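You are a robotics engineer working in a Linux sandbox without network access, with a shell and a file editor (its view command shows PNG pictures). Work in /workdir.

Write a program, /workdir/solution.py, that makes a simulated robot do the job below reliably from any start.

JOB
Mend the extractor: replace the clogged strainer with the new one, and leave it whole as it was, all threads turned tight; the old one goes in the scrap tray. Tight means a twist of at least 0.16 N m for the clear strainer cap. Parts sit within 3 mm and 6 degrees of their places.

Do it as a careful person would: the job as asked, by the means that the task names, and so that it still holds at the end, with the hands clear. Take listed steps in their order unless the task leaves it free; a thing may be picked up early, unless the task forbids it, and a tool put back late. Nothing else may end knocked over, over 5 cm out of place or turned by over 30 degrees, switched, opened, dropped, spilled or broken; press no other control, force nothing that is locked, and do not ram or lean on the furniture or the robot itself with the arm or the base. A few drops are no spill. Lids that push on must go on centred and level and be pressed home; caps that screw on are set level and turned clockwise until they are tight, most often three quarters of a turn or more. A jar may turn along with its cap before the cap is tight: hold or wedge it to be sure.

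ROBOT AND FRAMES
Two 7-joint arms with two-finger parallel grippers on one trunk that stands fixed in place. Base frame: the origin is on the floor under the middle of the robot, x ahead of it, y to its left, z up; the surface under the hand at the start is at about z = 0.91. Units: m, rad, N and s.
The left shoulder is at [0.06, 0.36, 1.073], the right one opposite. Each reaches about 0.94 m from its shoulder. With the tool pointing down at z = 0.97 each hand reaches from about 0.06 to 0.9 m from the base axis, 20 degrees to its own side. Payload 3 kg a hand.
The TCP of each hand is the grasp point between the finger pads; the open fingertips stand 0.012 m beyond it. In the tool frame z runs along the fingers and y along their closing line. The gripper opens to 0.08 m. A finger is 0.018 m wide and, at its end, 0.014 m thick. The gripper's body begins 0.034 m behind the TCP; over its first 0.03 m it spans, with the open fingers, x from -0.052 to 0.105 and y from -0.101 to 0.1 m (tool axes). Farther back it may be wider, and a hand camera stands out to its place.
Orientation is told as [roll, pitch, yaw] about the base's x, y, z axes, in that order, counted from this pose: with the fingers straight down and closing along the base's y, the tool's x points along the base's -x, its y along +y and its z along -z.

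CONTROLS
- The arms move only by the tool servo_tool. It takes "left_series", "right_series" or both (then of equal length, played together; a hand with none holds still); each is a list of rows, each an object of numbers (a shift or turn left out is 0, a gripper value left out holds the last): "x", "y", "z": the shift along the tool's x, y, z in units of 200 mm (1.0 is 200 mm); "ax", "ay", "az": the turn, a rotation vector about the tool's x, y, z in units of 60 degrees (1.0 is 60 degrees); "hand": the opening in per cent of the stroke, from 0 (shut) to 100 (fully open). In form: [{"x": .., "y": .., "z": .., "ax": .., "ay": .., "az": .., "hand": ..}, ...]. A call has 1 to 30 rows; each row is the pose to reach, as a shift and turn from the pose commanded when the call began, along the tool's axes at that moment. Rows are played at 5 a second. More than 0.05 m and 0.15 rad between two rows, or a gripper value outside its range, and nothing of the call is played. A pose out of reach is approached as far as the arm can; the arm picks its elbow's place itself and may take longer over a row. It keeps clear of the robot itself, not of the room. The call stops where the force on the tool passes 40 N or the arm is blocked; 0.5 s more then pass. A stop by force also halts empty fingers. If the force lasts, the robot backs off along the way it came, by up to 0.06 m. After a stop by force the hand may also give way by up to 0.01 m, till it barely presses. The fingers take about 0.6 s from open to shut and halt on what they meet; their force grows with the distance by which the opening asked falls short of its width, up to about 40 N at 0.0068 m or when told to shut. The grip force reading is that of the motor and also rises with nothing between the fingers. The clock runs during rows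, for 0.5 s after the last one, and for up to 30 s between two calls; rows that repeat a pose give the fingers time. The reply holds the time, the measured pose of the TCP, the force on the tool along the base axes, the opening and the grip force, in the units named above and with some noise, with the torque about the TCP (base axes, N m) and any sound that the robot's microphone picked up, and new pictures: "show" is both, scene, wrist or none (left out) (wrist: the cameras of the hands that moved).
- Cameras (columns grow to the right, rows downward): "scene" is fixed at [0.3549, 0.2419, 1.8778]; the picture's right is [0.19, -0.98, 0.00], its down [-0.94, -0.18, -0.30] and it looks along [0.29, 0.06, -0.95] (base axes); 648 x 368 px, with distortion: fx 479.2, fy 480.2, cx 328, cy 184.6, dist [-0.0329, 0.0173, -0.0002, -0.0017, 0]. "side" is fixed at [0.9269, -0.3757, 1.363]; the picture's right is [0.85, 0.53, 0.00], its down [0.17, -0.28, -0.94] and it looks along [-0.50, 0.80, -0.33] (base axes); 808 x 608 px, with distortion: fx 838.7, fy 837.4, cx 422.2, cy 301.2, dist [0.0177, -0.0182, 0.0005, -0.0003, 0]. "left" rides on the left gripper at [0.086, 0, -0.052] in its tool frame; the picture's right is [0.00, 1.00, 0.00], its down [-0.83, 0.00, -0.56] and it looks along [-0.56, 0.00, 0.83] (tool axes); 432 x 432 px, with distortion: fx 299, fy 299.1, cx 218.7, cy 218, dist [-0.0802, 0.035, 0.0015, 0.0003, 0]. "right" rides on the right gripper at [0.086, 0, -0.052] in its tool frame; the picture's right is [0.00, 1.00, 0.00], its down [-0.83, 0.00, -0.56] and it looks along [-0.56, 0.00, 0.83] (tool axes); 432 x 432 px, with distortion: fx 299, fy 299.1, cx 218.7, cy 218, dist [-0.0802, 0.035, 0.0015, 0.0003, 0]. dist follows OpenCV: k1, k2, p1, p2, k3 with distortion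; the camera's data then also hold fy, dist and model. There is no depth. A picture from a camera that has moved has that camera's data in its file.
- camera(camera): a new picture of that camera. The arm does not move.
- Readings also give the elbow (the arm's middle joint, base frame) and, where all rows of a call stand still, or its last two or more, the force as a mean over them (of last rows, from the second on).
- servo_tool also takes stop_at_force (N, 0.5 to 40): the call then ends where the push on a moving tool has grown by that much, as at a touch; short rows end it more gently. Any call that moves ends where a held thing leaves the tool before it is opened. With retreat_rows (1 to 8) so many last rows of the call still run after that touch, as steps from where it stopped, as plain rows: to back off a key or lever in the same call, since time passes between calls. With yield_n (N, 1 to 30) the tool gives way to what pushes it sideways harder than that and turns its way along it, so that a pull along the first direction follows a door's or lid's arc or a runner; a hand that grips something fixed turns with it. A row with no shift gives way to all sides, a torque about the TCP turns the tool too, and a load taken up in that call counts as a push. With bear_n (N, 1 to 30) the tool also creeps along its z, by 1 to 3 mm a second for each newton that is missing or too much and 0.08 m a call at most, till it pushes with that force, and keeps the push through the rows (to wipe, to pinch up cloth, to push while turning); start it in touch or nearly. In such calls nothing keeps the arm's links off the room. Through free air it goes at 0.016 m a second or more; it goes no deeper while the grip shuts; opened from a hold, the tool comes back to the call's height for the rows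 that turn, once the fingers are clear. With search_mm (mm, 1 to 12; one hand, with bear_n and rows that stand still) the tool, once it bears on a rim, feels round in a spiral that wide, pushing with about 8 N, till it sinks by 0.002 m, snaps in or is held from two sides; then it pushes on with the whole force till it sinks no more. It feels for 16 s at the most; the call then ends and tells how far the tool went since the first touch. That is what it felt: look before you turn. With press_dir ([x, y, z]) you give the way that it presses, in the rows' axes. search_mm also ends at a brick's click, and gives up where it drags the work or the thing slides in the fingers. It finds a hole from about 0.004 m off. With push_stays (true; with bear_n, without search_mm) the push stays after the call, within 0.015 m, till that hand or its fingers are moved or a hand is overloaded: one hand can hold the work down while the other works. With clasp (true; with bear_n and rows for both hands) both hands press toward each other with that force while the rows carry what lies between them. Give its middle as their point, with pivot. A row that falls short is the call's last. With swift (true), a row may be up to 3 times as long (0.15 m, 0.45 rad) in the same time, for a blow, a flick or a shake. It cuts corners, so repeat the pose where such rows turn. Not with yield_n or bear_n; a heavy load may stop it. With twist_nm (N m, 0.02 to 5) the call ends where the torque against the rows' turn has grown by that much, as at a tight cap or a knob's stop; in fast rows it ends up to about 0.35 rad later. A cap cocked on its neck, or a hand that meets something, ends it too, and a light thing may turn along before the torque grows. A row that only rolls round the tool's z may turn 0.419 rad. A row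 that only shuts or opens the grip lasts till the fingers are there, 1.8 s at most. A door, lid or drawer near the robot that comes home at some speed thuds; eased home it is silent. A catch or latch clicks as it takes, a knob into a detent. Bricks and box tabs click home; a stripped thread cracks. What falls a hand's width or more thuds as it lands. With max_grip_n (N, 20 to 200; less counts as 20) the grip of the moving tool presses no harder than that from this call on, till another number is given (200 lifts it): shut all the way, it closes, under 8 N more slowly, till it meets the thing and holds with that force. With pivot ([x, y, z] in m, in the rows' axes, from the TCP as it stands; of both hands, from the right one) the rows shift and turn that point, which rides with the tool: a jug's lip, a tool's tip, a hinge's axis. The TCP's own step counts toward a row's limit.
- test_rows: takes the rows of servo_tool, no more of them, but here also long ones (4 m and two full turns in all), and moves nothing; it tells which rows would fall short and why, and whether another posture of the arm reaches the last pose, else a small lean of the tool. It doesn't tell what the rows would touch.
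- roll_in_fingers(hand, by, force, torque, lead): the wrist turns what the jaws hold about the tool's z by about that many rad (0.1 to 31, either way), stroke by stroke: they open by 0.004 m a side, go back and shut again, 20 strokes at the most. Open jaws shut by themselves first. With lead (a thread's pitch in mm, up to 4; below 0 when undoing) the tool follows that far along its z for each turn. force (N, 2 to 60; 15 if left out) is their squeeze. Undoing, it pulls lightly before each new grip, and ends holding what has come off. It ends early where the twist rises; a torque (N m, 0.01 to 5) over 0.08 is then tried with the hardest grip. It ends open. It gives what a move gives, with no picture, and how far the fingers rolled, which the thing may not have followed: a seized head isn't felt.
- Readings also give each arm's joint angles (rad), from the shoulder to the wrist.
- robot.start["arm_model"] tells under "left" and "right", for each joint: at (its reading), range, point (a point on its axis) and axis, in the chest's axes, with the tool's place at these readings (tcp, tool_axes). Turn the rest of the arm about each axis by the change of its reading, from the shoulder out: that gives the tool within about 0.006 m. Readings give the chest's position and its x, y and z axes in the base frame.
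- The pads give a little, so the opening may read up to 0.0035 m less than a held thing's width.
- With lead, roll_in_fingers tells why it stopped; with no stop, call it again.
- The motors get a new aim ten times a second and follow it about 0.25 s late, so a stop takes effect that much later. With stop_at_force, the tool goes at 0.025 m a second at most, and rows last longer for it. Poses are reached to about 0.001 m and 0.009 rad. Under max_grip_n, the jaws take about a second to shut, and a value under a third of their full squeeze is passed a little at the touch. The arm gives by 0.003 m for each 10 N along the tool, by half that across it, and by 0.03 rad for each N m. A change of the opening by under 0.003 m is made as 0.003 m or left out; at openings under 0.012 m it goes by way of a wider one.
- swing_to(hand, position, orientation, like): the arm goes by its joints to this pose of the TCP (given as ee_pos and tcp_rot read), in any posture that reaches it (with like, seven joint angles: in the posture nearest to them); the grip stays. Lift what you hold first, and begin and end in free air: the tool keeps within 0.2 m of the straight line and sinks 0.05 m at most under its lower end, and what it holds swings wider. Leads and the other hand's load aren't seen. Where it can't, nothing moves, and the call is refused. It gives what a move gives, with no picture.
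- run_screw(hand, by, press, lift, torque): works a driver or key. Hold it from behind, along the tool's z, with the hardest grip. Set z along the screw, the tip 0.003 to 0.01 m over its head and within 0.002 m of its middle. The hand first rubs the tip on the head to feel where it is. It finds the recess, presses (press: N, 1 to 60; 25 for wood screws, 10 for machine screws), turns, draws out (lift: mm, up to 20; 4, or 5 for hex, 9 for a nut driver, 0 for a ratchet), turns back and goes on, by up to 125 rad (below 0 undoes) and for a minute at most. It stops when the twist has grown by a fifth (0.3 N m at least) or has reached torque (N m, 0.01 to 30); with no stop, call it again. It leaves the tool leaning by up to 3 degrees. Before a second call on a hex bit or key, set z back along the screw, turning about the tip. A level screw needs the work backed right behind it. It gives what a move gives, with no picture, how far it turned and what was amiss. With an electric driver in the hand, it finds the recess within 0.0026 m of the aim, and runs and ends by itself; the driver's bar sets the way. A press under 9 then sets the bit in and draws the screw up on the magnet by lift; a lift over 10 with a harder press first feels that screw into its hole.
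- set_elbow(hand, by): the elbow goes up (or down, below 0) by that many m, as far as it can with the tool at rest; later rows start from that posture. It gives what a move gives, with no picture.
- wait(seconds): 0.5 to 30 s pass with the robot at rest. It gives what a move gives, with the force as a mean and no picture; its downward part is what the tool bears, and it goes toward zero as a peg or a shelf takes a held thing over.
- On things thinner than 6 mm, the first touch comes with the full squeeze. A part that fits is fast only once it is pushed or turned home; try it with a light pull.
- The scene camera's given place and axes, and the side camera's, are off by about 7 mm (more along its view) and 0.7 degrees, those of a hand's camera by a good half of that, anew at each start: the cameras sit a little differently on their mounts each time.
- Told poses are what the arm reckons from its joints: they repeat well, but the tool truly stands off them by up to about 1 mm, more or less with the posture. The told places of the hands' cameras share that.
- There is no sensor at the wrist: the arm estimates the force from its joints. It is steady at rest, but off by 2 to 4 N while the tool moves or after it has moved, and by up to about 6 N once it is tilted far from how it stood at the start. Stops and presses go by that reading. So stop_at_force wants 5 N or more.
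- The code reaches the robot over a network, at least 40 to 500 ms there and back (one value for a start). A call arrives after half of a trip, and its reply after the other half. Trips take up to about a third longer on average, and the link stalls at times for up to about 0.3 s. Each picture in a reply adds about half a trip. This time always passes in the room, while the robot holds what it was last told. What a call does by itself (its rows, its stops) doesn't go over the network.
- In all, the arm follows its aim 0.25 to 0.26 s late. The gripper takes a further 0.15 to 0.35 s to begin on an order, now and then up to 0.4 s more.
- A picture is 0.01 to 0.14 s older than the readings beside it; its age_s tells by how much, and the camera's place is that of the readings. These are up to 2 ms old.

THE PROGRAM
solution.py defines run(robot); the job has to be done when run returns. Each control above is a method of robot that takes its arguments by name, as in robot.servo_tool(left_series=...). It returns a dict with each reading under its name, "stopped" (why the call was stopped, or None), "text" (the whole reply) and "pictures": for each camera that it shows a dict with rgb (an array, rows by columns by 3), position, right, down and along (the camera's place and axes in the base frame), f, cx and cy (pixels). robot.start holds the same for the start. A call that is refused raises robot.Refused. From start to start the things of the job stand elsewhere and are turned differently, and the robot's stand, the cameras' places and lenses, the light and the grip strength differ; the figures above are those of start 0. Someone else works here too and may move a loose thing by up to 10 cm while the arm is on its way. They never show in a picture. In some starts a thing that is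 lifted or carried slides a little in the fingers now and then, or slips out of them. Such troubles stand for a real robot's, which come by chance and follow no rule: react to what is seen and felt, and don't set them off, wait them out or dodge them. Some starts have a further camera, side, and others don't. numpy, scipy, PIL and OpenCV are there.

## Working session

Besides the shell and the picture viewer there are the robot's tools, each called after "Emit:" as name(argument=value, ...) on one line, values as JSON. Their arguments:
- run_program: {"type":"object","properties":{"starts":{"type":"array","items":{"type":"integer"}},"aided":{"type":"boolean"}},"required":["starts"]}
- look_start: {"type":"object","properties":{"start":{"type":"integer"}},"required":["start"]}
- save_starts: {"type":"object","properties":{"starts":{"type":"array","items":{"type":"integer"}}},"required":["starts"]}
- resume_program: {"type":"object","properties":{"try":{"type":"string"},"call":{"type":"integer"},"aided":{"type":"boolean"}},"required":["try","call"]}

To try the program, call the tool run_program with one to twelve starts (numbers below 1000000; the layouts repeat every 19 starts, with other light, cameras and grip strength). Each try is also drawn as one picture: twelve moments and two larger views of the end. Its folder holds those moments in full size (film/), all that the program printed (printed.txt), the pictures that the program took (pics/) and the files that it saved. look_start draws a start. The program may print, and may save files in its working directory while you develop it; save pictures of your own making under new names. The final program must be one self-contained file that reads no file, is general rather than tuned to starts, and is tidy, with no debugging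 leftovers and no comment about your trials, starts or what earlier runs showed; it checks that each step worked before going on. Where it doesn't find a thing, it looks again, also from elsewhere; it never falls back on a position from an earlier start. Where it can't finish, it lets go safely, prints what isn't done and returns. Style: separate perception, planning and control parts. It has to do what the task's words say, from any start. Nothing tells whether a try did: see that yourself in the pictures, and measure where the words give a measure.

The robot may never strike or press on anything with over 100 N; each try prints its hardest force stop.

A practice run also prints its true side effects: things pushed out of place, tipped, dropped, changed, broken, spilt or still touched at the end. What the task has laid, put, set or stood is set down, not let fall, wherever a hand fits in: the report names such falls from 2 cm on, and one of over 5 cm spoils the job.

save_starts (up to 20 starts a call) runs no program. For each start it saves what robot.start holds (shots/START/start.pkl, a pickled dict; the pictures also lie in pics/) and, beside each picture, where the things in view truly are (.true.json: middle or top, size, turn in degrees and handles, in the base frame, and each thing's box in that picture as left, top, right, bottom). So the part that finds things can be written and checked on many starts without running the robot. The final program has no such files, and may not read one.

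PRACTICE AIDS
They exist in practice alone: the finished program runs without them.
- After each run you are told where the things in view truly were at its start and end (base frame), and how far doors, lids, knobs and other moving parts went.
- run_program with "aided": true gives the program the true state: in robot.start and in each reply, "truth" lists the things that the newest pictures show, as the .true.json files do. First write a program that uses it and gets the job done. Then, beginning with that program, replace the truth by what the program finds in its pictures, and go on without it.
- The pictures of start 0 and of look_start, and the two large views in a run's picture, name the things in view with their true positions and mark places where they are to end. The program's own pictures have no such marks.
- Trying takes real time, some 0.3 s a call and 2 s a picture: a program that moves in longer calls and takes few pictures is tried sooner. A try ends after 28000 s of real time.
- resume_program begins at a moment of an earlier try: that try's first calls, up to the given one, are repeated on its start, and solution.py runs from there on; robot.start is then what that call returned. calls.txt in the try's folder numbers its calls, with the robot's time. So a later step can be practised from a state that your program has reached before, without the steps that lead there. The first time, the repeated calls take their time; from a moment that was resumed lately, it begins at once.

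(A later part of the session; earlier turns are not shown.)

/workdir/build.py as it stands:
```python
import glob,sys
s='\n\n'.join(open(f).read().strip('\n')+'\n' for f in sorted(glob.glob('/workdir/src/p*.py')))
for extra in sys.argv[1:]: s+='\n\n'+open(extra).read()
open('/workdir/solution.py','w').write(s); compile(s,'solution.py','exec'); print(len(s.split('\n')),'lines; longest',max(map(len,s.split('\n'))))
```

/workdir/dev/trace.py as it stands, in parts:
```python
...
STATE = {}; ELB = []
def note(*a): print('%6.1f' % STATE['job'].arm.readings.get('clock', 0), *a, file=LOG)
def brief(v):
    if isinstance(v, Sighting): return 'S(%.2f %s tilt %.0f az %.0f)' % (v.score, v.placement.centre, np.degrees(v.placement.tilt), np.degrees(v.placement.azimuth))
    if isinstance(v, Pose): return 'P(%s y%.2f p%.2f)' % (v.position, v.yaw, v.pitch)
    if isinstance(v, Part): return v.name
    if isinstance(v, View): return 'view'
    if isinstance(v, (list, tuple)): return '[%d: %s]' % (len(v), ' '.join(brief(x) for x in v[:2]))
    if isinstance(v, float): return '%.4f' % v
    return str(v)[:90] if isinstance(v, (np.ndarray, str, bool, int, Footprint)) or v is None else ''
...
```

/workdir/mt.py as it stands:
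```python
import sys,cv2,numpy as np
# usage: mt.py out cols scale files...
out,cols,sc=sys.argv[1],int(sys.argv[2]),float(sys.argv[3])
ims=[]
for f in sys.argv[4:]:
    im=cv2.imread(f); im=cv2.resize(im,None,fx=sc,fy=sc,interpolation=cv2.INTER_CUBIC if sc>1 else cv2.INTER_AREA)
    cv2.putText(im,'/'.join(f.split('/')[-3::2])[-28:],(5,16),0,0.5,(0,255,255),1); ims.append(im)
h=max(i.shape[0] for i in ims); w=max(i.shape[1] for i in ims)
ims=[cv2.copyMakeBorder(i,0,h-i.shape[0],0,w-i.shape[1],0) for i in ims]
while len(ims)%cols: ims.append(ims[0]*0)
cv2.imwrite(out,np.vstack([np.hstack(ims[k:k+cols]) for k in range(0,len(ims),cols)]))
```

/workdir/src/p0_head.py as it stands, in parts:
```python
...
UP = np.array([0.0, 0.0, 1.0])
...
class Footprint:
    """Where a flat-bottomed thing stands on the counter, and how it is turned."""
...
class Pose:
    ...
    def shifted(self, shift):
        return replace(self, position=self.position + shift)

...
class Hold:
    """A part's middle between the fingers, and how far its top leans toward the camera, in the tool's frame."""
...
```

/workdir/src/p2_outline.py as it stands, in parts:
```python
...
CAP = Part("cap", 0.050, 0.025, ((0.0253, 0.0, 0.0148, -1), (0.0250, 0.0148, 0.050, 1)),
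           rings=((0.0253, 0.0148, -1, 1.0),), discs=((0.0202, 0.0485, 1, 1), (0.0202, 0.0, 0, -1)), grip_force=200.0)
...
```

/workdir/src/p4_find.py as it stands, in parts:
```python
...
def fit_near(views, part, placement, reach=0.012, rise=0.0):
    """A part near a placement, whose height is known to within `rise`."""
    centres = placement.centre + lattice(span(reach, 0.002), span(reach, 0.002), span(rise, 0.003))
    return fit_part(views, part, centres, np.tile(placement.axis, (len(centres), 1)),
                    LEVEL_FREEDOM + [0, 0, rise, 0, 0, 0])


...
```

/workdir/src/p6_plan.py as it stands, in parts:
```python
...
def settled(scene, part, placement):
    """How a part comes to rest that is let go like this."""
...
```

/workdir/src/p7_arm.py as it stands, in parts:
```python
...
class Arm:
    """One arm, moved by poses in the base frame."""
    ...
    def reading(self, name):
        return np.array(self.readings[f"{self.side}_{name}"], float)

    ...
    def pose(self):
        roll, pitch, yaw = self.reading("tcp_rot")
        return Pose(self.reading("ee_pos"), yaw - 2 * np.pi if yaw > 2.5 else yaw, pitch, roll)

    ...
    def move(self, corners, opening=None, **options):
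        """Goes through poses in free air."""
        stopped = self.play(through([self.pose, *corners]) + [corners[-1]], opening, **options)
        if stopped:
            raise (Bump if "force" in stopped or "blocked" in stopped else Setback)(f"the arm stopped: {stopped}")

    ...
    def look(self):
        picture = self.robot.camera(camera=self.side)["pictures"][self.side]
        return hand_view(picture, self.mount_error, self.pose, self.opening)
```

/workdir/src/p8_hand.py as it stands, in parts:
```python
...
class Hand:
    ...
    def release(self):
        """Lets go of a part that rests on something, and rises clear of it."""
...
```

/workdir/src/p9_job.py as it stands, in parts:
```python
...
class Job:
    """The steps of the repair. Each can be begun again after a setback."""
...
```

```bash
cd /workdir; cat src/p2_outline.py src/p4_find.py src/p5_calibrate.py
```

```text
@dataclass(frozen=True)
class Part:
    """A round part. Heights count from its foot. A tone tells whether an edge is brighter (+1) or darker (-1)
    on its inner or lower side, or may look either way (0)."""
    name: str
    height: float
    radius: float
    sections: tuple          # radius, from height, to height, tone
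    rings: tuple = ()        # radius, height, tone, weight: lines round the wall
    discs: tuple = ()        # radius, height, tone, side: inner circles, seen from above (+1) or below (-1)
    grip_force: float = 25.0
    tint: tuple = None       # of its head: log of red over green and of green over blue

    @property
    def width(self):
        return 2 * self.radius

    def rest_height(self, tilt):
        """Of its middle over a level support."""
        return self.height / 2 * np.abs(np.cos(tilt)) + self.radius * np.abs(np.sin(tilt))


CAP = Part("cap", 0.050, 0.025, ((0.0253, 0.0, 0.0148, -1), (0.0250, 0.0148, 0.050, 1)),
           rings=((0.0253, 0.0148, -1, 1.0),), discs=((0.0202, 0.0485, 1, 1), (0.0202, 0.0, 0, -1)), grip_force=200.0)
NEW = Part("new strainer", 0.056, 0.0135, ((0.0133, 0.0, 0.045, 1), (0.0136, 0.045, 0.056, 0)),
           rings=((0.0135, 0.006, 1, 0.4), (0.0135, 0.045, -1, 0.7), (0.0135, 0.056, 0, 0.4)), tint=(0.05, 0.1))
OLD = Part("clogged strainer", 0.056, 0.0135, ((0.0132, 0.0, 0.045, 0), (0.0136, 0.045, 0.056, 0)),
           rings=((0.0132, 0.006, 0, 0.3), (0.0135, 0.045, 0, 0.5), (0.0135, 0.056, 0, 0.4)), tint=(0.3, 0.42))
FLANGE = Part("flange", 0.010, 0.027, ((0.0269, 0.0, 0.010, -1),))
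CLOSED = Part("flange with cap", 0.060, 0.027,
              ((0.0269, 0.0, 0.0100, -1), (0.0253, 0.0100, 0.0248, -1), (0.0250, 0.0248, 0.060, 1)),
              rings=((0.0253, 0.0248, -1, 1.0),), discs=((0.0202, 0.0585, 1, 1),))
COARSE, FINE = 8, 24         # points on each line or arc of an outline


def outline(part, centres, axes, eye, n):
    """Points on the edges of a part as seen from `eye`, for many poses at once.

    Gives points, their tangents, the side that counts as outside, weights and the inside's tone."""
    axis = axes[:, None]
    foot = centres[:, None] - axis * part.height / 2
    eye_height = ((eye - foot) * axis).sum(-1, keepdims=True)
    sideways = eye - foot - eye_height * axis + 1e-7
    front = unit(sideways)
    beside = np.cross(axis, front)
    distance = np.linalg.norm(sideways, axis=-1, keepdims=True)
    steps = ((np.arange(n) + 0.5) / n).astype(centres.dtype)[None, :, None]
    pieces = []

    def add(points, tangents, outside, length, tone):
        shape = points.shape
        pieces.append((points, np.broadcast_to(tangents, shape), np.broadcast_to(outside, shape),
                       *(np.broadcast_to(values, shape[:2] + (1,))[..., 0] for values in (length / n, tone))))

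    def arc(radius, height, start, end, outside, tone, weight=1.0):
        angle = start + (end - start) * steps
        radial = np.cos(angle) * front + np.sin(angle) * beside
        add(foot + height * axis + radius * radial, np.cross(axis, radial), radial if outside is None else outside,
            weight * radius * (end - start), tone)

    def limb_angle(radius):
        return np.arccos(np.minimum(radius / distance, 1))

    for radius, low, high, tone in part.sections:
        limb = limb_angle(radius)
        for side in (1, -1):
            radial = np.cos(limb) * front + side * np.sin(limb) * beside
            seen = np.minimum(distance / np.hypot(distance, eye_height - low), limb)
            add(foot + (low + (high - low) * steps) * axis + radius * radial, axis, radial, (high - low) * seen, tone)
    for section, height, sign in ((part.sections[0], 0.0, -1), (part.sections[-1], part.height, 1)):
        limb = limb_angle(section[0])
        faces_eye = sign * (eye_height - height) > 0
        arc(section[0], height, np.where(faces_eye, limb, -limb), np.where(faces_eye, 2 * np.pi - limb, limb),
            sign * axis, np.where(faces_eye & (sign < 0), 0, section[3]))
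    for radius, height, tone, weight in part.rings:
        limb = limb_angle(radius)
        arc(radius, height, -limb, limb, axis, tone, weight)
    for radius, height, tone, side in part.discs:
        seen = np.clip(side * (eye_height - height) / np.hypot(distance, eye_height - height), 0, 1)
        arc(radius, height, 0.5 * np.pi, 1.5 * np.pi, None, tone, seen)
    return [np.concatenate(values, 1) for values in zip(*pieces)]


def edges_in_view(view, part, centres, axes, n):
    """The outline in the picture: pixels, outward normals, weights and tones."""
    points, tangents, outside, weights, tones = outline(part, centres, axes, view.position, n)
    across = np.cross(points - view.position, tangents)
    across *= np.sign((across * outside).sum(-1, keepdims=True))
    return view.project(points), unit(across @ view.axes[:, :2]), weights, tones


def gradients(view, blur):
    """Gradients of log brightness and of two colour ratios, as contrast across an edge."""
    if blur not in view.cache:
        red, green, blue = cv2.split(np.log(cv2.GaussianBlur(view.rgb.astype(np.float32), (0, 0), 0.6) + 20))
        colour = cv2.merge([(red + green + blue) / 3, 0.6 * (red - green), 0.6 * (green - blue)])
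        colour = cv2.GaussianBlur(colour, (0, 0), blur)
        scale = np.hypot(blur, 1.1) * np.sqrt(2 * np.pi) / 8
        view.cache[blur] = (cv2.Sobel(colour, -1, 1, 0, scale=scale), cv2.Sobel(colour, -1, 0, 1, scale=scale))
    return view.cache[blur]


def edge_response(view, pixels, normals, tones, blur):
    """Contrast across the expected edges, and how well the picture agrees with them (0 to 1)."""
    gx, gy = (sample(image, pixels) for image in gradients(view, blur))
    across = gx * normals[..., :1] + gy * normals[..., 1:]
    bright = np.where(tones == 0, across[..., 0], np.maximum(-tones * across[..., 0], 0))
    contrast = bright ** 2 + across[..., 1] ** 2 + across[..., 2] ** 2
    agreement = contrast / ((gx * gx + gy * gy).sum(-1) + 0.05 ** 2)
    return np.sqrt(contrast), agreement ** 2


def score_poses(views, part, centres, axes, blur=1.0, n=COARSE):
    """How much of each pose's outline the pictures show (0 to 1)."""
    scores = np.zeros(len(centres))
    for start in range(0, len(centres), 4000):
        chunk = slice(start, start + 4000)
        for view in views:
            pixels, normals, weights, tones = edges_in_view(view, part, centres[chunk], axes[chunk], n)
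            agreement = edge_response(view, pixels, normals, tones, blur)[1]
            seen = weights * view.shows(pixels)
            scores[chunk] += (agreement * seen).sum(1) / np.maximum(seen.sum(1), 0.7 * weights.sum(1) + 1e-9)
    return scores / len(views)


def measure_edges(view, part, centre, axis, reach):
    """The picture's edges within `reach` pixels of the outline: pixels, normals and weights."""
    pixels, normals, weights, tones = (one[0] for one in edges_in_view(view, part, centre[None], axis[None], FINE))
    shifts = np.arange(-reach, reach + 0.01, 0.25)
    line = pixels[:, None] + normals[:, None] * shifts[:, None]
    contrast, agreement = edge_response(view, line, normals[:, None], tones[:, None], 0.8)
    contrast = ndimage.gaussian_filter1d(contrast, 1.5, axis=1, mode="nearest")
    peak = np.zeros(contrast.shape, bool)
    peak[:, 1:-1] = (contrast[:, 1:-1] > contrast[:, :-2]) & (contrast[:, 1:-1] >= contrast[:, 2:])
    merit = peak * agreement * np.sqrt(contrast) * np.exp(-0.5 * (shifts / (0.7 * reach)) ** 2)
    best, rows = merit.argmax(1), np.arange(len(pixels))
    weights = weights / weights.mean() * (peak * agreement)[rows, best] * view.shows(pixels)
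    return line[rows, best], normals, np.sqrt(weights)


def edge_gaps(views, edges, part, centre, axis):
    """Weighted distances, in pixels, of measured edges from a pose's outline."""
    models = (view.project(outline(part, centre[None], axis[None], view.position, FINE)[0][0]) for view in views)
    return np.concatenate([weights * ((model - pixels) * normals).sum(1)
                           for model, (pixels, normals, weights) in zip(models, edges)])


def refine_pose(views, part, pose_of, sigmas):
    """Fits the outline to the pictures' edges. `pose_of` maps parameters, which have a prior of
    0 +- `sigmas`, to a centre and an axis."""
    x = np.zeros(len(sigmas))
    for reach in (5, 3, 2):
        edges = [measure_edges(view, part, *pose_of(x * sigmas), reach) for view in views]
        x = least_squares(lambda x: np.r_[edge_gaps(views, edges, part, *pose_of(x * sigmas)), x], x,
                          loss="cauchy", f_scale=0.25 * reach, max_nfev=12).x
    return pose_of(x * sigmas)
MIN_PART_SCORE = 0.4         # where a part is expected
MIN_FOUND_SCORE = 0.47       # where it is sought
MIN_CLEAR_SCORE = 0.73       # where one picture has to do
MIN_HELD_SCORE = 0.3
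LEVEL_FREEDOM = np.array([0.003, 0.003, 0.0002, 0.001, 0.001, 0.1])
UPRIGHT_FREEDOM = np.array([0.003, 0.003, 0.003, 0.001, 0.001, 0.1])
HELD_FREEDOM = np.array([0.002, 0.0003, 0.002, 0.005, 0.06, 0.005])
FULL_FREEDOM = np.array([0.003, 0.003, 0.003, 0.1, 0.1, 0.1])


@dataclass
class Sighting:
    score: float
    placement: Placement

    @property
    def likely(self):
        return self.score > MIN_PART_SCORE


def head_tint(view, part, placement):
    """The colour ratios of the part's head, on the side that faces the camera."""
    toward = view.position - placement.centre
    front = unit(toward - (toward @ placement.axis) * placement.axis)
    angles, heights = lattice(span(0.6, 0.15), part.height / 2 - 0.005 + span(0.002, 0.001)).T[..., None]
    radial = np.cos(angles) * front + np.sin(angles) * np.cross(placement.axis, front)
    pixels = view.project(placement.centre + heights * placement.axis + 0.9 * part.radius * radial)
    return -np.diff(np.log(np.median(sample(view.rgb, pixels), axis=0) + 5))


def sighting_at(views, part, centre, axis):
    placement = Placement(centre, axis)
    if part.tint and all(np.abs(head_tint(view, part, placement) - part.tint).max() > 0.19 for view in views):
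        return Sighting(0.0, placement)
    return Sighting(score_poses(views, part, centre[None], axis[None], n=FINE)[0], placement)


def fit_part(views, part, centres, axes, freedom, frame=np.eye(3)):
    """Refines the best of the given poses. `freedom` tells how far it may shift and turn in the frame's axes."""
    best = score_poses(views, part, centres, axes, blur=2.0).argmax()

    def pose_of(x):
        return centres[best] + frame @ x[:3], Rotation.from_rotvec(frame @ x[3:]).apply(axes[best])

    return sighting_at(views, part, *refine_pose(views, part, pose_of, freedom))


def fit_near(views, part, placement, reach=0.012, rise=0.0):
    """A part near a placement, whose height is known to within `rise`."""
    centres = placement.centre + lattice(span(reach, 0.002), span(reach, 0.002), span(rise, 0.003))
    return fit_part(views, part, centres, np.tile(placement.axis, (len(centres), 1)),
                    LEVEL_FREEDOM + [0, 0, rise, 0, 0, 0])


def fit_freely(views, part, placement):
    """A part near a placement that may have settled at another height or tilt. It takes several views."""
    shifts = lattice(span(0.004, 0.002), span(0.004, 0.002), span(0.012, 0.003))
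    return fit_part(views, part, placement.centre + shifts, np.tile(placement.axis, (len(shifts), 1)), FULL_FREEDOM)


def fit_held(view, part, pose, hold):
    """A part between the fingers. The farther it would have slid or swivelled, the better that has to fit."""
    expected = hold.placement(pose)

    def best_within(shift, swivel):
        slides = lattice(span(shift, 0.0015), span(shift, 0.0015), span(swivel, 0.05))
        placements = [Hold(hold.x + x, hold.z + z, hold.lean + lean).placement(pose) for x, z, lean in slides]
        return fit_part([view], part, np.array([p.centre for p in placements]),
                        np.array([p.axis for p in placements]), HELD_FREEDOM, pose.axes)

    def merit(sighting):
        return (sighting.score - 0.6 * angle_between(sighting.placement.axis, expected.axis)
                - 12 * np.linalg.norm(sighting.placement.centre - expected.centre))

    return max((best_within(*reach) for reach in ((0, 0), (0.003, 0), (0.006, 0.15), (0.012, 0.4))), key=merit)


def busy_places(views, part, scene, xy):
    """Those of the places that some view shows and that no view shows as plain."""
    shown, plain = np.zeros(len(xy), bool), np.zeros(len(xy), bool)
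    centres = at_height(xy, scene.level(xy) + 0.02)
    for view in views:
        gx, gy = gradients(view, 2.0)
        to_edge = ndimage.distance_transform_edt((gx * gx + gy * gy).sum(-1) < 0.1 ** 2).astype(np.float32)
        pixels = view.project(centres)
        metres = sample(to_edge, pixels) / view.focal[0] * np.linalg.norm(centres - view.position, axis=1)
        shown |= view.shows(pixels)
        plain |= view.shows(pixels) & (metres > part.radius + 0.006)
    return xy[shown & ~plain]


def resting_poses(part, scene, xy, upright):
    """The poses in which a part can rest at these places, or only the upright ones."""
    axes = UP[None] if upright else np.vstack([UP, -UP, heading(np.arange(16) * np.pi / 8)])
    axes, xy = np.tile(axes, (len(xy), 1)), np.repeat(xy, len(axes), 0)
    return at_height(xy, scene.level(xy) + part.rest_height(np.arccos(axes[:, 2]))), axes


def neck_poses(part, scene, xy):
    """The upright poses of a part in or on the neck, if that is among the places."""
    if not (np.linalg.norm(xy - scene.extractor.xy, axis=1) < 0.01).any():
        return [], []
    offsets = lattice(span(0.006, 0.003), span(0.006, 0.003), np.arange(0, NECK_TOP - DECK + 0.001, 0.002))
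    return scene.on_neck(part, DECK).centre + offsets, np.tile(UP, (len(offsets), 1))


def leaning_poses(part, scene, xy):
    """Random poses of a part that is propped on the neck, the extractor's body or the tray."""
    random = np.random.default_rng(0)
    beside = np.array([scene.level(xy + offset) for offset in lattice(span(0.025, 0.025), span(0.025, 0.025))])
    xy = xy[(beside > scene.counter).any(0)]
    xy = np.repeat(xy, min(120, 50000 // max(len(xy), 1)), 0)
    axes = unit(random.normal(size=(len(xy), 3)) + 0.8 * UP)
    heights = scene.level(xy) + part.rest_height(np.arccos(axes[:, 2])) + random.uniform(0, 0.028, len(xy))
    return at_height(xy, heights), axes


def distinct_best(scores, centres, axes, count):
    """The numbers of the best poses that differ from one another."""
    left, chosen = np.argsort(-scores)[:3000], []
    while len(left) and len(chosen) < count:
        chosen.append(left[0])
        left = left[(np.linalg.norm(centres[left] - centres[left[0]], axis=1) > 0.012)
                    | (axes[left] @ axes[left[0]] < 0.85)]
    return chosen


def best_sightings(views, part, centres, axes, freedom):
    """Narrows many rough poses down to a few fitted ones."""
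    if not len(centres):
        return []
    random = np.random.default_rng(0)
    chosen = distinct_best(score_poses(views, part, centres, axes, blur=2.5), centres, axes, 40)
    centres, axes = centres[chosen], axes[chosen]
    for blur, scale in ((2.5, 1.0), (2.0, 0.7), (1.5, 0.4), (1.0, 0.25)):
        steps = random.normal(size=(len(centres), 60, 6)) * freedom * scale
        steps[:, 0] = 0
        tried = centres[:, None] + steps[..., :3], unit(axes[:, None] + np.cross(steps[..., 3:], axes[:, None]))
        scores = score_poses(views, part, *(values.reshape(-1, 3) for values in tried), blur).reshape(len(centres), -1)
        centres, axes = (values[np.arange(len(scores)), scores.argmax(1)] for values in tried)
    return [fit_part(views, part, centres[[i]], axes[[i]], freedom)
            for i in distinct_best(scores.max(1), centres, axes, 8)]


def search_part(views, part, scene, around, reach, upright=False):
    """Likely sightings of a part within reach of a place, the best first. Leaning takes several views to tell."""
    xy = busy_places(views, part, scene, lattice(span(reach, 0.004), span(reach, 0.004)) + around[:2])
    sightings = best_sightings(views, part, *resting_poses(part, scene, xy, upright), LEVEL_FREEDOM)
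    if len(views) > 1 and not upright:
        sightings += best_sightings(views, part, *neck_poses(part, scene, xy), UPRIGHT_FREEDOM)
        leaning = best_sightings(views, part, *leaning_poses(part, scene, xy), FULL_FREEDOM)
        sightings += [replace(sighting, score=sighting.score - 0.04) for sighting in leaning]
    return sorted((one for one in sightings if one.score > MIN_FOUND_SCORE), key=lambda one: -one.score)


def hold_differs(part, hold, other):
    """Whether two holds differ by more than one picture can be wrong."""
    foot_shift = other.x - hold.x - (other.lean - hold.lean) * part.height / 2
    return abs(foot_shift) > 0.0013 or abs(other.z - hold.z) > 0.0025 or abs(other.lean - hold.lean) > 0.05
def deck_features(view, around, level):
    """SIFT features of the picture as laid flat on a level: pixels, descriptors and directions."""
    step, half = 0.0006, 0.2
    offsets = span(half, step)
    pixels = view.project(at_height(np.stack(np.meshgrid(offsets, offsets), -1) + around, level))
    keys, descriptors = cv2.SIFT_create(contrastThreshold=0.015).detectAndCompute(
        cv2.cvtColor(sample(view.rgb, pixels), cv2.COLOR_RGB2GRAY),
        cv2.erode(view.shows(pixels).astype(np.uint8), np.ones((15, 15))))
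    small = [i for i, key in enumerate(keys) if key.size < 14]
    if len(small) < 2:
        return None
    xy = around + offsets[0] + (np.array([keys[i].pt for i in small]) - 0.25) * step
    return view.project(at_height(xy, level)), descriptors[small], np.array([keys[i].angle for i in small])


def matched_rays(views, around, level):
    """Rows of two view numbers and the two rays, in camera axes, to one and the same feature."""
    features = {i: found for i, view in enumerate(views) if (found := deck_features(view, around, level))}
    rays = {i: views[i].rays(found[0]) @ views[i].axes for i, found in features.items()}
    rows = []
    for i, j in combinations(features, 2):
        for best, second in cv2.BFMatcher().knnMatch(features[i][1], features[j][1], k=2):
            turn = (features[i][2][best.queryIdx] - features[j][2][best.trainIdx] + 180) % 360 - 180
            if best.distance < 0.75 * second.distance and abs(turn) < 20:
                rows.append([i, j, *rays[i][best.queryIdx], *rays[j][best.trainIdx]])
    return np.unique(np.reshape(rows, (-1, 8)), axis=0)


def ray_gaps(views, matches):
    """By how many pixels each pair of matched rays miss each other."""
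    first, second = matches[:, 0].astype(int), matches[:, 1].astype(int)
    axes, positions = np.array([view.axes for view in views]), np.array([view.position for view in views])
    a = np.einsum("nij,nj->ni", axes[first], matches[:, 2:5])
    b = np.einsum("nij,nj->ni", axes[second], matches[:, 5:8])
    baseline, normal = positions[second] - positions[first], np.cross(a, b)
    squared = (normal * normal).sum(1) + 1e-12
    ranges = [(np.cross(baseline, ray) * normal).sum(1) / squared for ray in (a, b)]
    return (baseline * normal).sum(1) / np.sqrt(squared) / (np.hypot(*ranges) + 1e-6) * views[0].focal[0]


def calibrate_mount(views, around, counter):
    """The hand camera's mounting error and the closed cap's place, from views all round the cap.

    Matched rays have to meet, and the cap's outline, whose size is known, has to fit in every view."""
    matches = matched_rays(views, around, counter + DECK)
    sigmas = np.repeat([0.004, 0.008], 3)

    def mount_misfit(x):
        for view in views:
            view.correct(x * sigmas)
        return np.r_[ray_gaps(views, matches), 0.3 * x]

    def whole_misfit(x):
        return np.r_[mount_misfit(x[:6]), edge_gaps(views, edges, CLOSED, centre + 0.003 * x[6:], UP)]

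    x = np.zeros(9)
    for scale in (4, 1, 0.4):
        x[:6] = least_squares(mount_misfit, x[:6], loss="cauchy", f_scale=scale).x
    mount_misfit(x[:6])
    guess = Placement(at_height(around, counter + DECK + CLOSED.height / 2), UP)
    centre = fit_near(views, CLOSED, guess, reach=0.028, rise=0.006).placement.centre
    for reach in (5, 3, 2):
        edges = [measure_edges(view, CLOSED, centre + 0.003 * x[6:], UP, reach) for view in views]
        x = least_squares(whole_misfit, x, loss="cauchy", f_scale=0.5).x
        mount_misfit(x[:6])
    return x[:6] * sigmas, sighting_at(views, CLOSED, centre + 0.003 * x[6:], UP)
```

```bash
cd /workdir; cat dev/trace.py dev/x_stuck.py dev/x_drop.py dev/ed.py dev/lg.sh; ls runs | tail -20; cat dev/t_cover.py
```

```text
import sys, time, traceback, pickle, functools
np.set_printoptions(precision=4, suppress=True, linewidth=200)
LOG = open('log.txt', 'w', buffering=1)
STATE = {}; ELB = []
def note(*a): print('%6.1f' % STATE['job'].arm.readings.get('clock', 0), *a, file=LOG)
def brief(v):
    if isinstance(v, Sighting): return 'S(%.2f %s tilt %.0f az %.0f)' % (v.score, v.placement.centre, np.degrees(v.placement.tilt), np.degrees(v.placement.azimuth))
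    if isinstance(v, Pose): return 'P(%s y%.2f p%.2f)' % (v.position, v.yaw, v.pitch)
    if isinstance(v, Part): return v.name
    if isinstance(v, View): return 'view'
    if isinstance(v, (list, tuple)): return '[%d: %s]' % (len(v), ' '.join(brief(x) for x in v[:2]))
    if isinstance(v, float): return '%.4f' % v
    return str(v)[:90] if isinstance(v, (np.ndarray, str, bool, int, Footprint)) or v is None else ''
def traced(f, name, extra=None):
    @functools.wraps(f)
    def g(*a, **k):
        t = time.time()
        try: r = f(*a, **k)
        except Setback as e:
            note(name, 'SETBACK', e); raise
        note(name, ' '.join(brief(x) for x in a if isinstance(x, Part)), '->', brief(r), extra(a[0]) if extra else '', '(%.0fs)' % (time.time() - t)); return r
    return g
def hs(h):
    a = h.arm
    return '| %s w %.4f F %s Tz %.2f %s' % (brief(a.pose), a.opening, a.reading('contact_force').round(1), a.reading('ft_torque')[2], 'hold %.4f %.4f %.3f foot %.4f' % (h.hold.x, h.hold.z, h.hold.lean, h.foot_height) if h.part else '')
for n in ('find_extractor', 'grasps', 'end_grasps', 'set_down_poses', 'find_tray', 'fit_near', 'fit_held', 'fit_freely', 'search_part', 'calibrate_mount', 'turn_extractor', 'free_spots'):
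    globals()[n] = traced(globals()[n], n)
for n in ('first_reached', 'grip', 'release', 'check_hold', 'lift', 'lower', 'feel_for_opening', 'cap_is_free', 'start_thread', 'nip_up', 'regrip_cap', 'recover', 'shift_by_ends', 'let_go_below'):
    setattr(Hand, n, traced(getattr(Hand, n), n, hs))
_play = Arm.play
def play(self, poses, opening=None, **k):
    r = _play(self, poses, opening, **k)
    if self.side == 'left': ELB.append(np.r_[self.reading('elbow')[1] - STATE['job'].scene.wall, self.reading('joint angles')[[0, 2, 6]]])
    heard = [l for l in self.readings['text'].split('\n') if l.startswith('heard')]
    if r or heard: note('  stop', r, heard, brief(self.pose), self.reading('contact_force'))
    if len(poses) == 1 and STATE['job'].hand.part is CAP and abs(self.pose.position[2] - 1.035) < .004: print('%.2f' % self.reading('ft_torque')[2], end=' ', file=LOG)
    return r
Arm.play = play
_mind = Arm.mind_elbow
def mind(self):
    a = self.reading('joint angles'); _mind(self); b = self.reading('joint angles')
    if abs(a[2]) > .6: note('  elbow', a[:3], '->', b[:3], self.reading('elbow'))
Arm.mind_elbow = mind
def run(robot):
    job = STATE['job'] = Job(robot)
    if 'prepare_test' in globals(): prepare_test(robot, job)
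    t = time.time()
    try: job.run()
    except Exception:
        traceback.print_exc(file=LOG); print(traceback.format_exc()[-600:])
    note('elbow-wall, j1, j3, j7: min', np.nanmin(np.where(np.isfinite(ELB), ELB, np.nan), 0), 'max', np.max(ELB, 0))
    if job.scene.bare: pickle.dump((job.scene.bare, job.scene.extractor.xy, job.scene.tray.xy), open('bare.pkl', 'wb'))
    note('end', '%.0fs real' % (time.time() - t))
def run(robot):
    arm = Arm(robot, 'left'); p0 = arm.pose
    def see(tag):
        v = arm.look(); p = arm.pose
        best = max((fit_near([v], CAP, Placement(np.array([p.position[0], p.position[1], z]), UP), reach=.024) for z in {.936, round(p.position[2] - .0171, 3)}), key=lambda s: s.score)
        print(tag, p.position.round(4), 'w %.4f' % arm.opening, arm.reading('contact_force'), 'S %.2f' % best.score, ((best.placement.centre - p.position) @ p.axes).round(4))
    side = p0.axes[:, 1]
    for f in (14, 22, 32):
        r = arm.play(between(arm.pose, p0.shifted(-.012 * UP), .001, .1), stop_at_force=f); print(r and r[:60], arm.pose.position, arm.reading('contact_force'))
        arm.move([arm.pose.shifted(-.004 * side + .001 * UP)]); see('side %d' % f)
        arm.move([arm.pose.shifted(.004 * side)])
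def prepare_test(robot, job):
    rng = np.random.default_rng(int(robot.start['pictures']['left']['rgb'].astype(np.int64).sum()))
    cases = CASES if 'CASES' in globals() else [0, 1, 2, 3]
    plan = {int(k): float(rng.choice([0, .05, .1, .15, .25, .45, .65])) for k in rng.choice(cases, min(2, len(cases)), replace=False)}
    moved = [None, 'new', 'tray', 'ex0', 'ex1', 'ex2', 'ex3'][rng.integers(7)] if 'MOVED' in globals() else None
    if moved: plan = dict(list(plan.items())[:1])
    print('PLAN', plan, moved)
    stage = {'k': -1}
    def shift():
        a = rng.uniform(0, 6.28); d = rng.uniform(.04, .08) * np.array([np.cos(a), -abs(np.sin(a)) if moved[:2] == 'ex' else np.sin(a)])
        note('FORCED BELIEF', moved, d); return d
    for k, n in enumerate(['take_cap_off', 'discard_old_strainer', 'insert_new_strainer', 'screw_cap_on']):
        def wrap(f, k):
            def g():
                sc = job.scene
                if stage['k'] != k:
                    if moved == 'new' and k == 2: sc.parts[NEW].centre[:2] += shift()
                    if moved == 'tray' and k == 1: sc.tray = Footprint(sc.tray.xy + shift(), sc.tray.yaw)
                    if moved == 'ex%d' % k: sc.move_extractor(Footprint(sc.extractor.xy + shift(), sc.extractor.yaw))
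                stage['k'] = k; return f()
            return g
        setattr(job, n, wrap(getattr(job, n), k))
    travel = job.hand.travel
    def forced(goal, opening=None):
        h = job.hand
        if h.part and stage['k'] in plan:
            share = plan.pop(stage['k'])
            poses = through([h.arm.pose] + sagged(job.scene, h.route_to(goal), h.points()), .005, .045); n = int(round(share * len(poses)))
            if n: h.arm.play(poses[:n])
            rest = poses[n:n + 3] if share else []
            rest = rest + [(rest or [h.arm.pose])[-1]] * 2
            h.arm.play(rest, h.part.width + .007)
            note('FORCED DROP', h.part.name, share, brief(h.arm.pose))
            h.arm.set_fingers(0.0)
            raise Setback('forced drop')
        return travel(goal, opening)
    job.hand.travel = forced
def sub(f,a,b):
    f='/workdir/src/'+f; s=open(f).read(); assert s.count(a)==1,(f,a,s.count(a)); open(f,'w').write(s.replace(a,b))
#!/bin/bash
# usage: lg.sh run from_pattern nlines
sed -n "/$2/,\$p" /workdir/runs/$1/log.txt | grep -v "regrip_cap\|cap_is_free" | sed 's/; the commanded pose.*\] P/ P/; s/the force on the tool changed by as much as was asked/touch/; s/(left hand)//; s/  */ /g' | cut -c1-${4:-210} | head -$3
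019_start301
019_start302
019_start303
019_start304
019_start305
019_start306
019_start307
019_start308
019_start309
019_start310
020_start311
020_start312
020_start313
020_start314
020_start315
020_start316
020_start317
020_start318
021_start313
022_start313
import glob,time,json,sys
for f in sorted(glob.glob('/workdir/src/p[0-8]*.py')): exec(compile(open(f).read(),f,'exec'))
for f in sys.argv[1:]: exec(open(f).read())
np.set_printoptions(precision=3,suppress=True,linewidth=200)
def layout(s):
    T={}
    for f in glob.glob(f'/workdir/shots/{s}/pics/*.true.json'):
        for it in json.load(open(f))['things']: T[it['name']]=it
    if not all(k in T for k in ('clear strainer cap','scrap','strainer')): return None
    n=np.array(T['clear strainer cap']['centre'][:2]); t=T['scrap']
    sc=Scene(.91,n[1]+.168,Footprint(n,np.pi/2),Footprint(np.array(t['top'][:2]),np.radians(t['yaw'])))
    xy=lattice(np.arange(n[0]-.2,n[0]+.22,.004),np.arange(n[1]-.45,n[1]+.158,.004)); sc.bare=(xy,np.minimum(xy[:,0]-n[0]+.2,n[1]+.158-xy[:,1]))
    return sc,np.array(T['strainer']['centre'])
L=[l for l in map(layout,range(19)) if l]
rng=np.random.default_rng(0); res=[]
for i in range(400):
    sc,new=L[i%len(L)]; sc=replace(sc,parts={}); part=(CAP,NEW)[i%2]; n=sc.extractor.xy
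    sc.parts={OLD:Placement(at_height(sc.tray.xy,.942),UP)}
    if part is NEW: sc.parts[CAP]=Placement(at_height(free_spots(replace(sc,parts={NEW:Placement(new,UP)}),CAP)[0],.935),UP)
    else: sc.parts[NEW]=sc.on_neck(NEW,DECK)
    while True:
        xy=n+rng.normal(size=2)*[.1,.09]+[-.04,-.03]; ax=heading(np.array(rng.uniform(0,6.28))) if rng.random()<.8 else UP*rng.choice([1,-1])
        p=Placement(at_height(xy,sc.level(xy)+part.rest_height(np.arccos(ax[2]))),ax)
        if xy[0]<n[0]-.195 or xy[0]>n[0]+.2 or xy[1]>n[1]+.13 or sc.level(xy)>.92: continue
        b=unit(np.cross(ax,[.001,0,1])); c=np.cross(ax,b)
        pts=np.array([p.centre+h*part.height*ax+part.radius*(np.cos(a)*b+np.sin(a)*c) for h in (-.5,-.25,0,.25,.5) for a in np.arange(16)*np.pi/8])
        if gaps(sc,pts+[0,0,.0005]).min()>0: break
    sc.parts[part]=p
    side=any(grasps(sc,part,part.width+pl) for pl in OPENING_PLAY)
    end=not side and abs(ax[2])<.5 and any(end_grasps(sc,part,part.height+pl) for pl in OPENING_PLAY)
    res.append((i%2,abs(ax[2])<.5,sc.in_tray(xy),side,end,*(xy-n),p.azimuth,n[0]))
R=np.array(res,float); np.save('/workdir/dev/cover.npy',R)
for k,nm in enumerate(('cap','new')):
    for ly in (1,0):
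        for tr in (0,1):
            m=(R[:,0]==k)&(R[:,1]==ly)&(R[:,2]==tr)
            if m.sum(): print(nm,'lying' if ly else 'standing','tray' if tr else 'counter',m.sum(),'side %.2f end %.2f none %.2f'%(R[m,3].mean(),R[m,4].mean(),1-R[m,3].mean()-R[m,4].mean()))
im=np.full((800,900,3),255,np.uint8); P=lambda x,y:(int(450+x*2000),int(330-y*2000))
cv2.rectangle(im,P(-.06,-.042),P(.06,.128),(150,120,0),2)
for r in R:
    col=(0,160,0) if r[3] else (255,0,0) if r[4] else (0,0,255); d=.012*np.array([np.cos(r[7]),np.sin(r[7])])*r[1]
    cv2.line(im,P(*(r[5:7]-d)),P(*(r[5:7]+d)),col,5 if r[0]==0 else 2)
cv2.imwrite('/workdir/v/a.png',im)
```

```bash
cd /workdir; sed -n 86,98p runs/020_start313/calls.txt | cut -c1-220; grep -n "calibrate_mount\|lower\|release" runs/020_start313/log.txt | head | cut -c1-260; cat dev/t_opts.py | head -60
```

```text
86 169.9 s test_rows
87 181.2 s servo_tool
88 181.3 s camera
89 183.6 s servo_tool
90 184.6 s servo_tool
91 189.4 s servo_tool
92 190.8 s servo_tool
93 192.0 s servo_tool
94 192.1 s camera
95 194.4 s wait
96 194.6 s test_rows
97 198.0 s servo_tool
98 198.1 s camera
4:  29.8 calibrate_mount  -> [2: [-0.0045  0.0015 -0.0016  0.0032 -0.0057 -0.001 ] S(0.87 [0.6795 0.4424 1.0161] tilt 0 az 0)]  (18s)
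32: 189.4 lower  -> -0.0005 | P([0.5488 0.4423 0.9528] y0.00 p0.00) w 0.0494 F [ 1.4  0.1 -0.1] Tz -0.05 hold 0.0013 0.0171 0.003 foot -0.0005 (24s)
33: 192.0 release  -> None | P([0.5486 0.4424 1.0076] y0.00 p0.00) w 0.0745 F [ 1.1  2.2 -2.6] Tz -0.09  (3s)
import glob,time,pickle,sys
for f in sorted(glob.glob('/workdir/src/p[0-8]*.py')): exec(compile(open(f).read(),f,'exec'))
PN={p.name:p for p in (CAP,NEW,OLD)}
C=[(Scene(.91,w,Footprint(n,np.pi/2),Footprint(t,ty),{PN[k]:Placement(*v) for k,v in P.items()}),PN[nm]) for w,n,t,ty,P,nm in pickle.load(open('/workdir/dev/cases.pkl','rb'))]
C=[(s,p) for s,p in C if abs(s.parts[p].axis[2])<.5]
def ok(sc,part,poses,opening):
    poses=[p for p in poses if within_reach(p) and within_reach(p.shifted(.08*UP))]
    return bool(poses) and clearances(sc,poses,hand_points(opening),[part]).max()>TIGHT
def cover(sc,part,along=(1,),skews=(0,),lo=-3.2,hi=1.9,wall=0,ups=(.004,),eskews=(0,)):
    sc=replace(sc,wall=sc.wall+wall); pl=sc.parts[part]
    for sk in skews:
        w=part.width/np.cos(sk)+.018*abs(np.tan(sk))+.01
        if w>.08: continue
        pts=[pl.centre+a*(part.height/2-GRIP_DEPTH)*pl.axis+u*UP for a in (along if sk==0 else [x for x in along if abs(x)<.6]) for u in ups]
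        if ok(sc,part,[Pose(q,y,p) for q in pts for y in pl.azimuth+sk+np.pi*np.arange(-2,2) if lo<=y<=hi for p in span(1.2,.1)],w): return 1
    for sk in eskews:
        w=part.height/np.cos(sk)+.018*abs(np.tan(sk))+.01
        if ok(sc,part,[Pose(pl.centre+(part.radius-.008)*UP,y,p) for y in pl.azimuth+sk+np.pi*np.arange(-2.5,2) if lo<=y<=hi for p in span(1.,.1)],w): return 1
    return 0
def touch(sc,part,lo=-3.2,hi=1.9,wall=0):
    sc=replace(sc,wall=sc.wall+wall); pl=sc.parts[part]; poses=[]
    for y,p in lattice(np.arange(lo,hi,.3),span(.9,.3)):
        q=Pose(np.zeros(3),y,p); poses.append(q.shifted(pl.centre+part.radius*UP-q.to_base(np.array([0,0,.012]))))
    return ok(sc,part,poses,0.)
A=(1,.5,0,-.5,-1)
for name,f in [('now',cover),('along',lambda s,p:cover(s,p,A)),('along+yaw',lambda s,p:cover(s,p,A,lo=-3.5,hi=2.1)),
   ('along+yaw+wall',lambda s,p:cover(s,p,A,lo=-3.5,hi=2.1,wall=.02)),('along+yaw+up',lambda s,p:cover(s,p,A,lo=-3.5,hi=2.1,ups=(.004,.008))),
   ('along+yaw+skew.3',lambda s,p:cover(s,p,A,(0,.3,-.3),lo=-3.5,hi=2.1)),
   ('along+yaw+skew.6',lambda s,p:cover(s,p,A,(0,.3,-.3,.6,-.6),lo=-3.5,hi=2.1)),
   ('along+yaw+skew.8+e',lambda s,p:cover(s,p,A,(0,.3,-.3,.55,-.55,.8,-.8),lo=-3.5,hi=2.1,eskews=(0,.25,-.25))),('touch',touch)]:
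    r=np.array([(p is NEW,f(s,p),s.parts[p].centre[0]<s.extractor.xy[0]+.03) for s,p in C],float)
    print('%-20s'%name,*['%s %s %.2f'%(nm,fr,r[(r[:,0]==k)&(r[:,2]==j),1].mean()) for k,nm in enumerate(('cap','new')) for j,fr in ((1,'front'),(0,'back'))])
```

```bash
cd /workdir; cat > dev/x_strip.py <<'E'
def run(robot):
    job = STATE['job'] = Job(robot); h = job.hand
    job.arm.mount_error = np.array([-0.0045, 0.0015, -0.0016, 0.0032, -0.0057, -0.001])
    job.scene.counter = 0.9111; job.scene.wall = .61
    h.part, h.hold = CAP, Hold(.0013, .0171, .003)
    h.release()
    v = job.arm.look()
    print(fit_near([v], CAP, settled(replace(job.scene, extractor=Footprint(np.array([.6795,.4424]),1.57), tray=Footprint(np.array([.7,.2]),0.)), CAP, job.scene.parts[CAP])))
    job.arm.move([job.arm.pose.shifted(.05 * UP)]); job.arm.look()
E
python3 build.py dev/trace.py dev/x_strip.py
```

```text
1800 lines; longest 235
```

Emit:
resume_program(try="020_start313", call=91)

```text
start 313: the program ran to its end; ended at 202 s after 12 calls; force stops 0; side effects: none; picture: runs/023_start313/film.png
truly, at the start (base frame, m): strainer middle [0.563, 0.304, 0.938], turned -124.0 degrees; clear strainer cap middle [0.68, 0.442, 1.02], turned -90.0 degrees; clogged strainer middle [0.68, 0.442, 1.013], turned -90.0 degrees; scrap top [0.661, 0.31, 0.914], turned -105.0 degrees; dirty beaker middle [0.83, -0.04, 0.946], turned -30.0 degrees; scrap tray middle [0.661, 0.31, 0.922], turned -105.0 degrees
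truly, at the end (base frame, m): strainer middle [0.563, 0.304, 0.938], turned -124.0 degrees; clear strainer cap middle [0.551, 0.446, 0.935], turned -125.0 degrees; clogged strainer middle [0.679, 0.441, 1.013], turned -90.0 degrees; scrap top [0.661, 0.31, 0.914], turned -105.0 degrees; extractor middle [0.68, 0.484, 0.964], turned -90.0 degrees; scrap tray middle [0.661, 0.31, 0.922], turned -105.0 degrees; top wide drawer middle [0.722, 0.275, 0.752], slid to 0.0 (shut 0.0, open 0.42); kitchen scale tare button middle [0.964, 0.415, 0.929], slid to -0.0 (shut 0.0, open 0.002)
truly, parts that move: kitchen scale tare button slides from 0 (shut) to 2 (open) mm: -0 at the start, -0 to -0 on the way, -0 at the end; top wide drawer slides from 0 (shut) to 420 (open) mm: 0 at the start, 0 to 0 on the way, 0 at the end; middle wide drawer slides from 0 (shut) to 420 (open) mm: 0 at the start, 0 to 0 on the way, 0 at the end
Sighting(score=np.float64(0.8581036943668481), placement=Placement(centre=array([0.55  , 0.4461, 0.9355]), axis=array([-0.    ,  0.0001,  1.    ])))
```

```bash
cd /workdir; cat runs/023_start313/log.txt | cut -c1-250; cat runs/023_start313/calls.txt | tail -14; ls runs/023_start313/pics
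```

```text
 191.0 fit_near cap -> S(0.76 [0.548  0.4299 0.9364] tilt 1 az -94)  (0s)
 194.8 fit_near cap -> S(0.58 [0.5507 0.4416 0.936 ] tilt 0 az -107)  (0s)
 198.6 fit_near cap -> S(0.62 [0.5504 0.4457 0.936 ] tilt 1 az 97)  (0s)
 200.2 release  -> None | P([0.5468 0.4414 0.987 ] y0.01 p0.02) w 0.0745 F [ 1.3  1.8 -0.4] Tz 0.14  (10s)
 200.2 fit_near cap -> S(0.86 [0.55   0.4461 0.9355] tilt 0 az 111)  (0s)
90 184.6 s servo_tool
91 189.4 s servo_tool
92 191.0 s servo_tool
93 191.1 s camera
94 193.8 s servo_tool
95 194.8 s servo_tool
96 194.9 s camera
97 197.6 s servo_tool
98 198.6 s servo_tool
99 198.7 s camera
100 200.2 s servo_tool
101 200.3 s camera
102 201.8 s servo_tool
103 201.9 s camera
117_left.json
117_left.png
120_left.json
120_left.png
123_left.json
123_left.png
125_left.json
125_left.png
128_left.json
128_left.png
```

```bash
cd /workdir; python3 mt.py v/a.png 3 1 runs/023_start313/pics/1{17,20,23,25,28}_left.png
```

```text
(no output)
```

View /workdir/v/a.png

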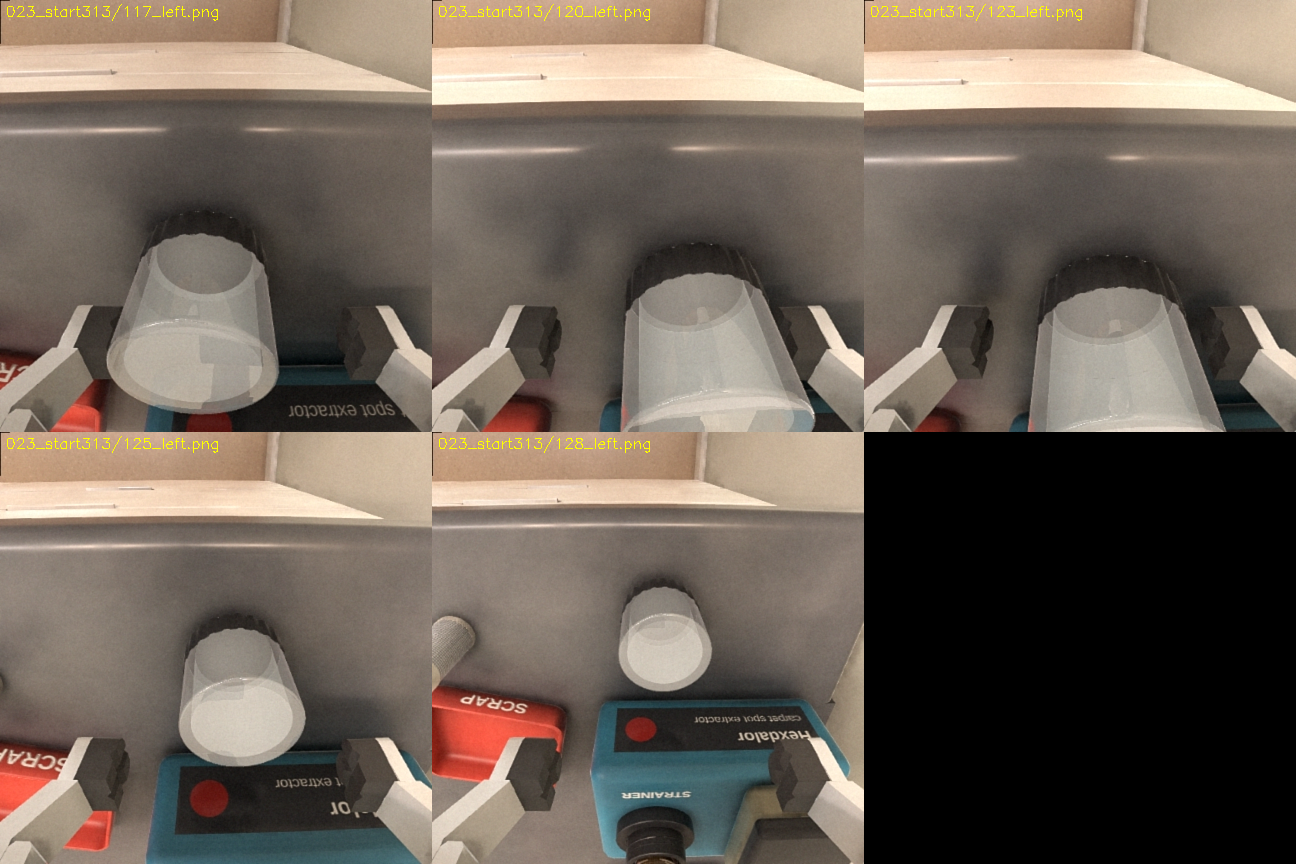

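```bash
cd /workdir; cat > dev/x_strip.py <<'E'
def run(robot):
    job = STATE['job'] = Job(robot); h = job.hand
    job.arm.mount_error = np.array([-0.0045, 0.0015, -0.0016, 0.0032, -0.0057, -0.001])
    job.scene.counter = 0.9111; job.scene.wall = .61
    h.part, h.hold = CAP, Hold(.0013, .0171, .003)
    pl = Arm.play
    def play(self, poses, *a, **k):
        r = pl(self, poses, *a, **k); note('play', poses[-1].position, k, '->', brief(self.pose), self.reading('contact_force'), r); return r
    Arm.play = play
    h.release()
    v = job.arm.look()
    print(fit_near([v], CAP, settled(replace(job.scene, extractor=Footprint(np.array([.6795,.4424]),1.57), tray=Footprint(np.array([.7,.2]),0.)), CAP, job.scene.parts[CAP])))
E
python3 build.py dev/trace.py dev/x_strip.py
```

```text
1803 lines; longest 235
```

Emit:
resume_program(try="020_start313", call=91)

```text
start 313: the program ran to its end; ended at 196 s after 7 calls; force stops 0; side effects: none; picture: runs/024_start313/film.png
truly, at the start (base frame, m): strainer middle [0.563, 0.304, 0.938], turned -124.0 degrees; clear strainer cap middle [0.68, 0.442, 1.02], turned -90.0 degrees; clogged strainer middle [0.68, 0.442, 1.013], turned -90.0 degrees; scrap top [0.661, 0.31, 0.914], turned -105.0 degrees; dirty beaker middle [0.83, -0.04, 0.946], turned -30.0 degrees; scrap tray middle [0.661, 0.31, 0.922], turned -105.0 degrees
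truly, at the end (base frame, m): strainer middle [0.563, 0.304, 0.938], turned -124.0 degrees; clear strainer cap middle [0.551, 0.429, 0.935], turned -105.0 degrees; clogged strainer middle [0.679, 0.441, 1.013], turned -90.0 degrees; scrap top [0.661, 0.31, 0.914], turned -105.0 degrees; extractor middle [0.68, 0.484, 0.964], turned -90.0 degrees; scrap tray middle [0.661, 0.31, 0.922], turned -105.0 degrees; top wide drawer middle [0.722, 0.275, 0.752], slid to 0.0 (shut 0.0, open 0.42); kitchen scale tare button middle [0.964, 0.415, 0.929], slid to -0.0 (shut 0.0, open 0.002)
truly, parts that move: top wide drawer slides from 0 (shut) to 420 (open) mm: 0 at the start, 0 to 0 on the way, 0 at the end; kitchen scale tare button slides from 0 (shut) to 2 (open) mm: -0 at the start, -0 to -0 on the way, -0 at the end
Sighting(score=np.float64(0.8338589681947285), placement=Placement(centre=array([0.55  , 0.4287, 0.9357]), axis=array([-0.    , -0.0001,  1.    ])))
```

```bash
cd /workdir; cat runs/024_start313/log.txt | cut -c1-250
```

```text
 190.8 play [0.5486 0.4423 0.9526] {} -> P([0.5487 0.4423 0.9526] y0.00 p0.00) [1.3 0.2 0.3] None
 190.8 fit_near cap -> S(0.77 [0.548  0.4299 0.9364] tilt 1 az -94)  (0s)
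 193.6 play [0.5487 0.4423 0.9366] {'stop_at_force': 35} -> P([0.55   0.4414 0.9514] y-0.01 p-0.00) [-6.2  0.2 30.5] None
 194.6 play [0.5487 0.4298 0.9525] {} -> P([0.5477 0.4303 0.9377] y0.01 p0.01) [ 0.3  1.2 -0.6] None
 194.6 fit_near cap -> S(0.72 [0.5497 0.4287 0.9364] tilt 0 az -105)  (0s)
 196.2 play [0.5477 0.4303 0.9927] {} -> P([0.5476 0.4307 0.9927] y0.01 p0.00) [ 0.3 -0.1 -1.9] None
 196.2 release  -> None | P([0.5476 0.4307 0.9927] y0.01 p0.00) w 0.0745 F [ 0.3 -0.1 -1.9] Tz -0.09  (7s)
 196.2 fit_near cap -> S(0.83 [0.55   0.4287 0.9357] tilt 0 az -120)  (0s)
```

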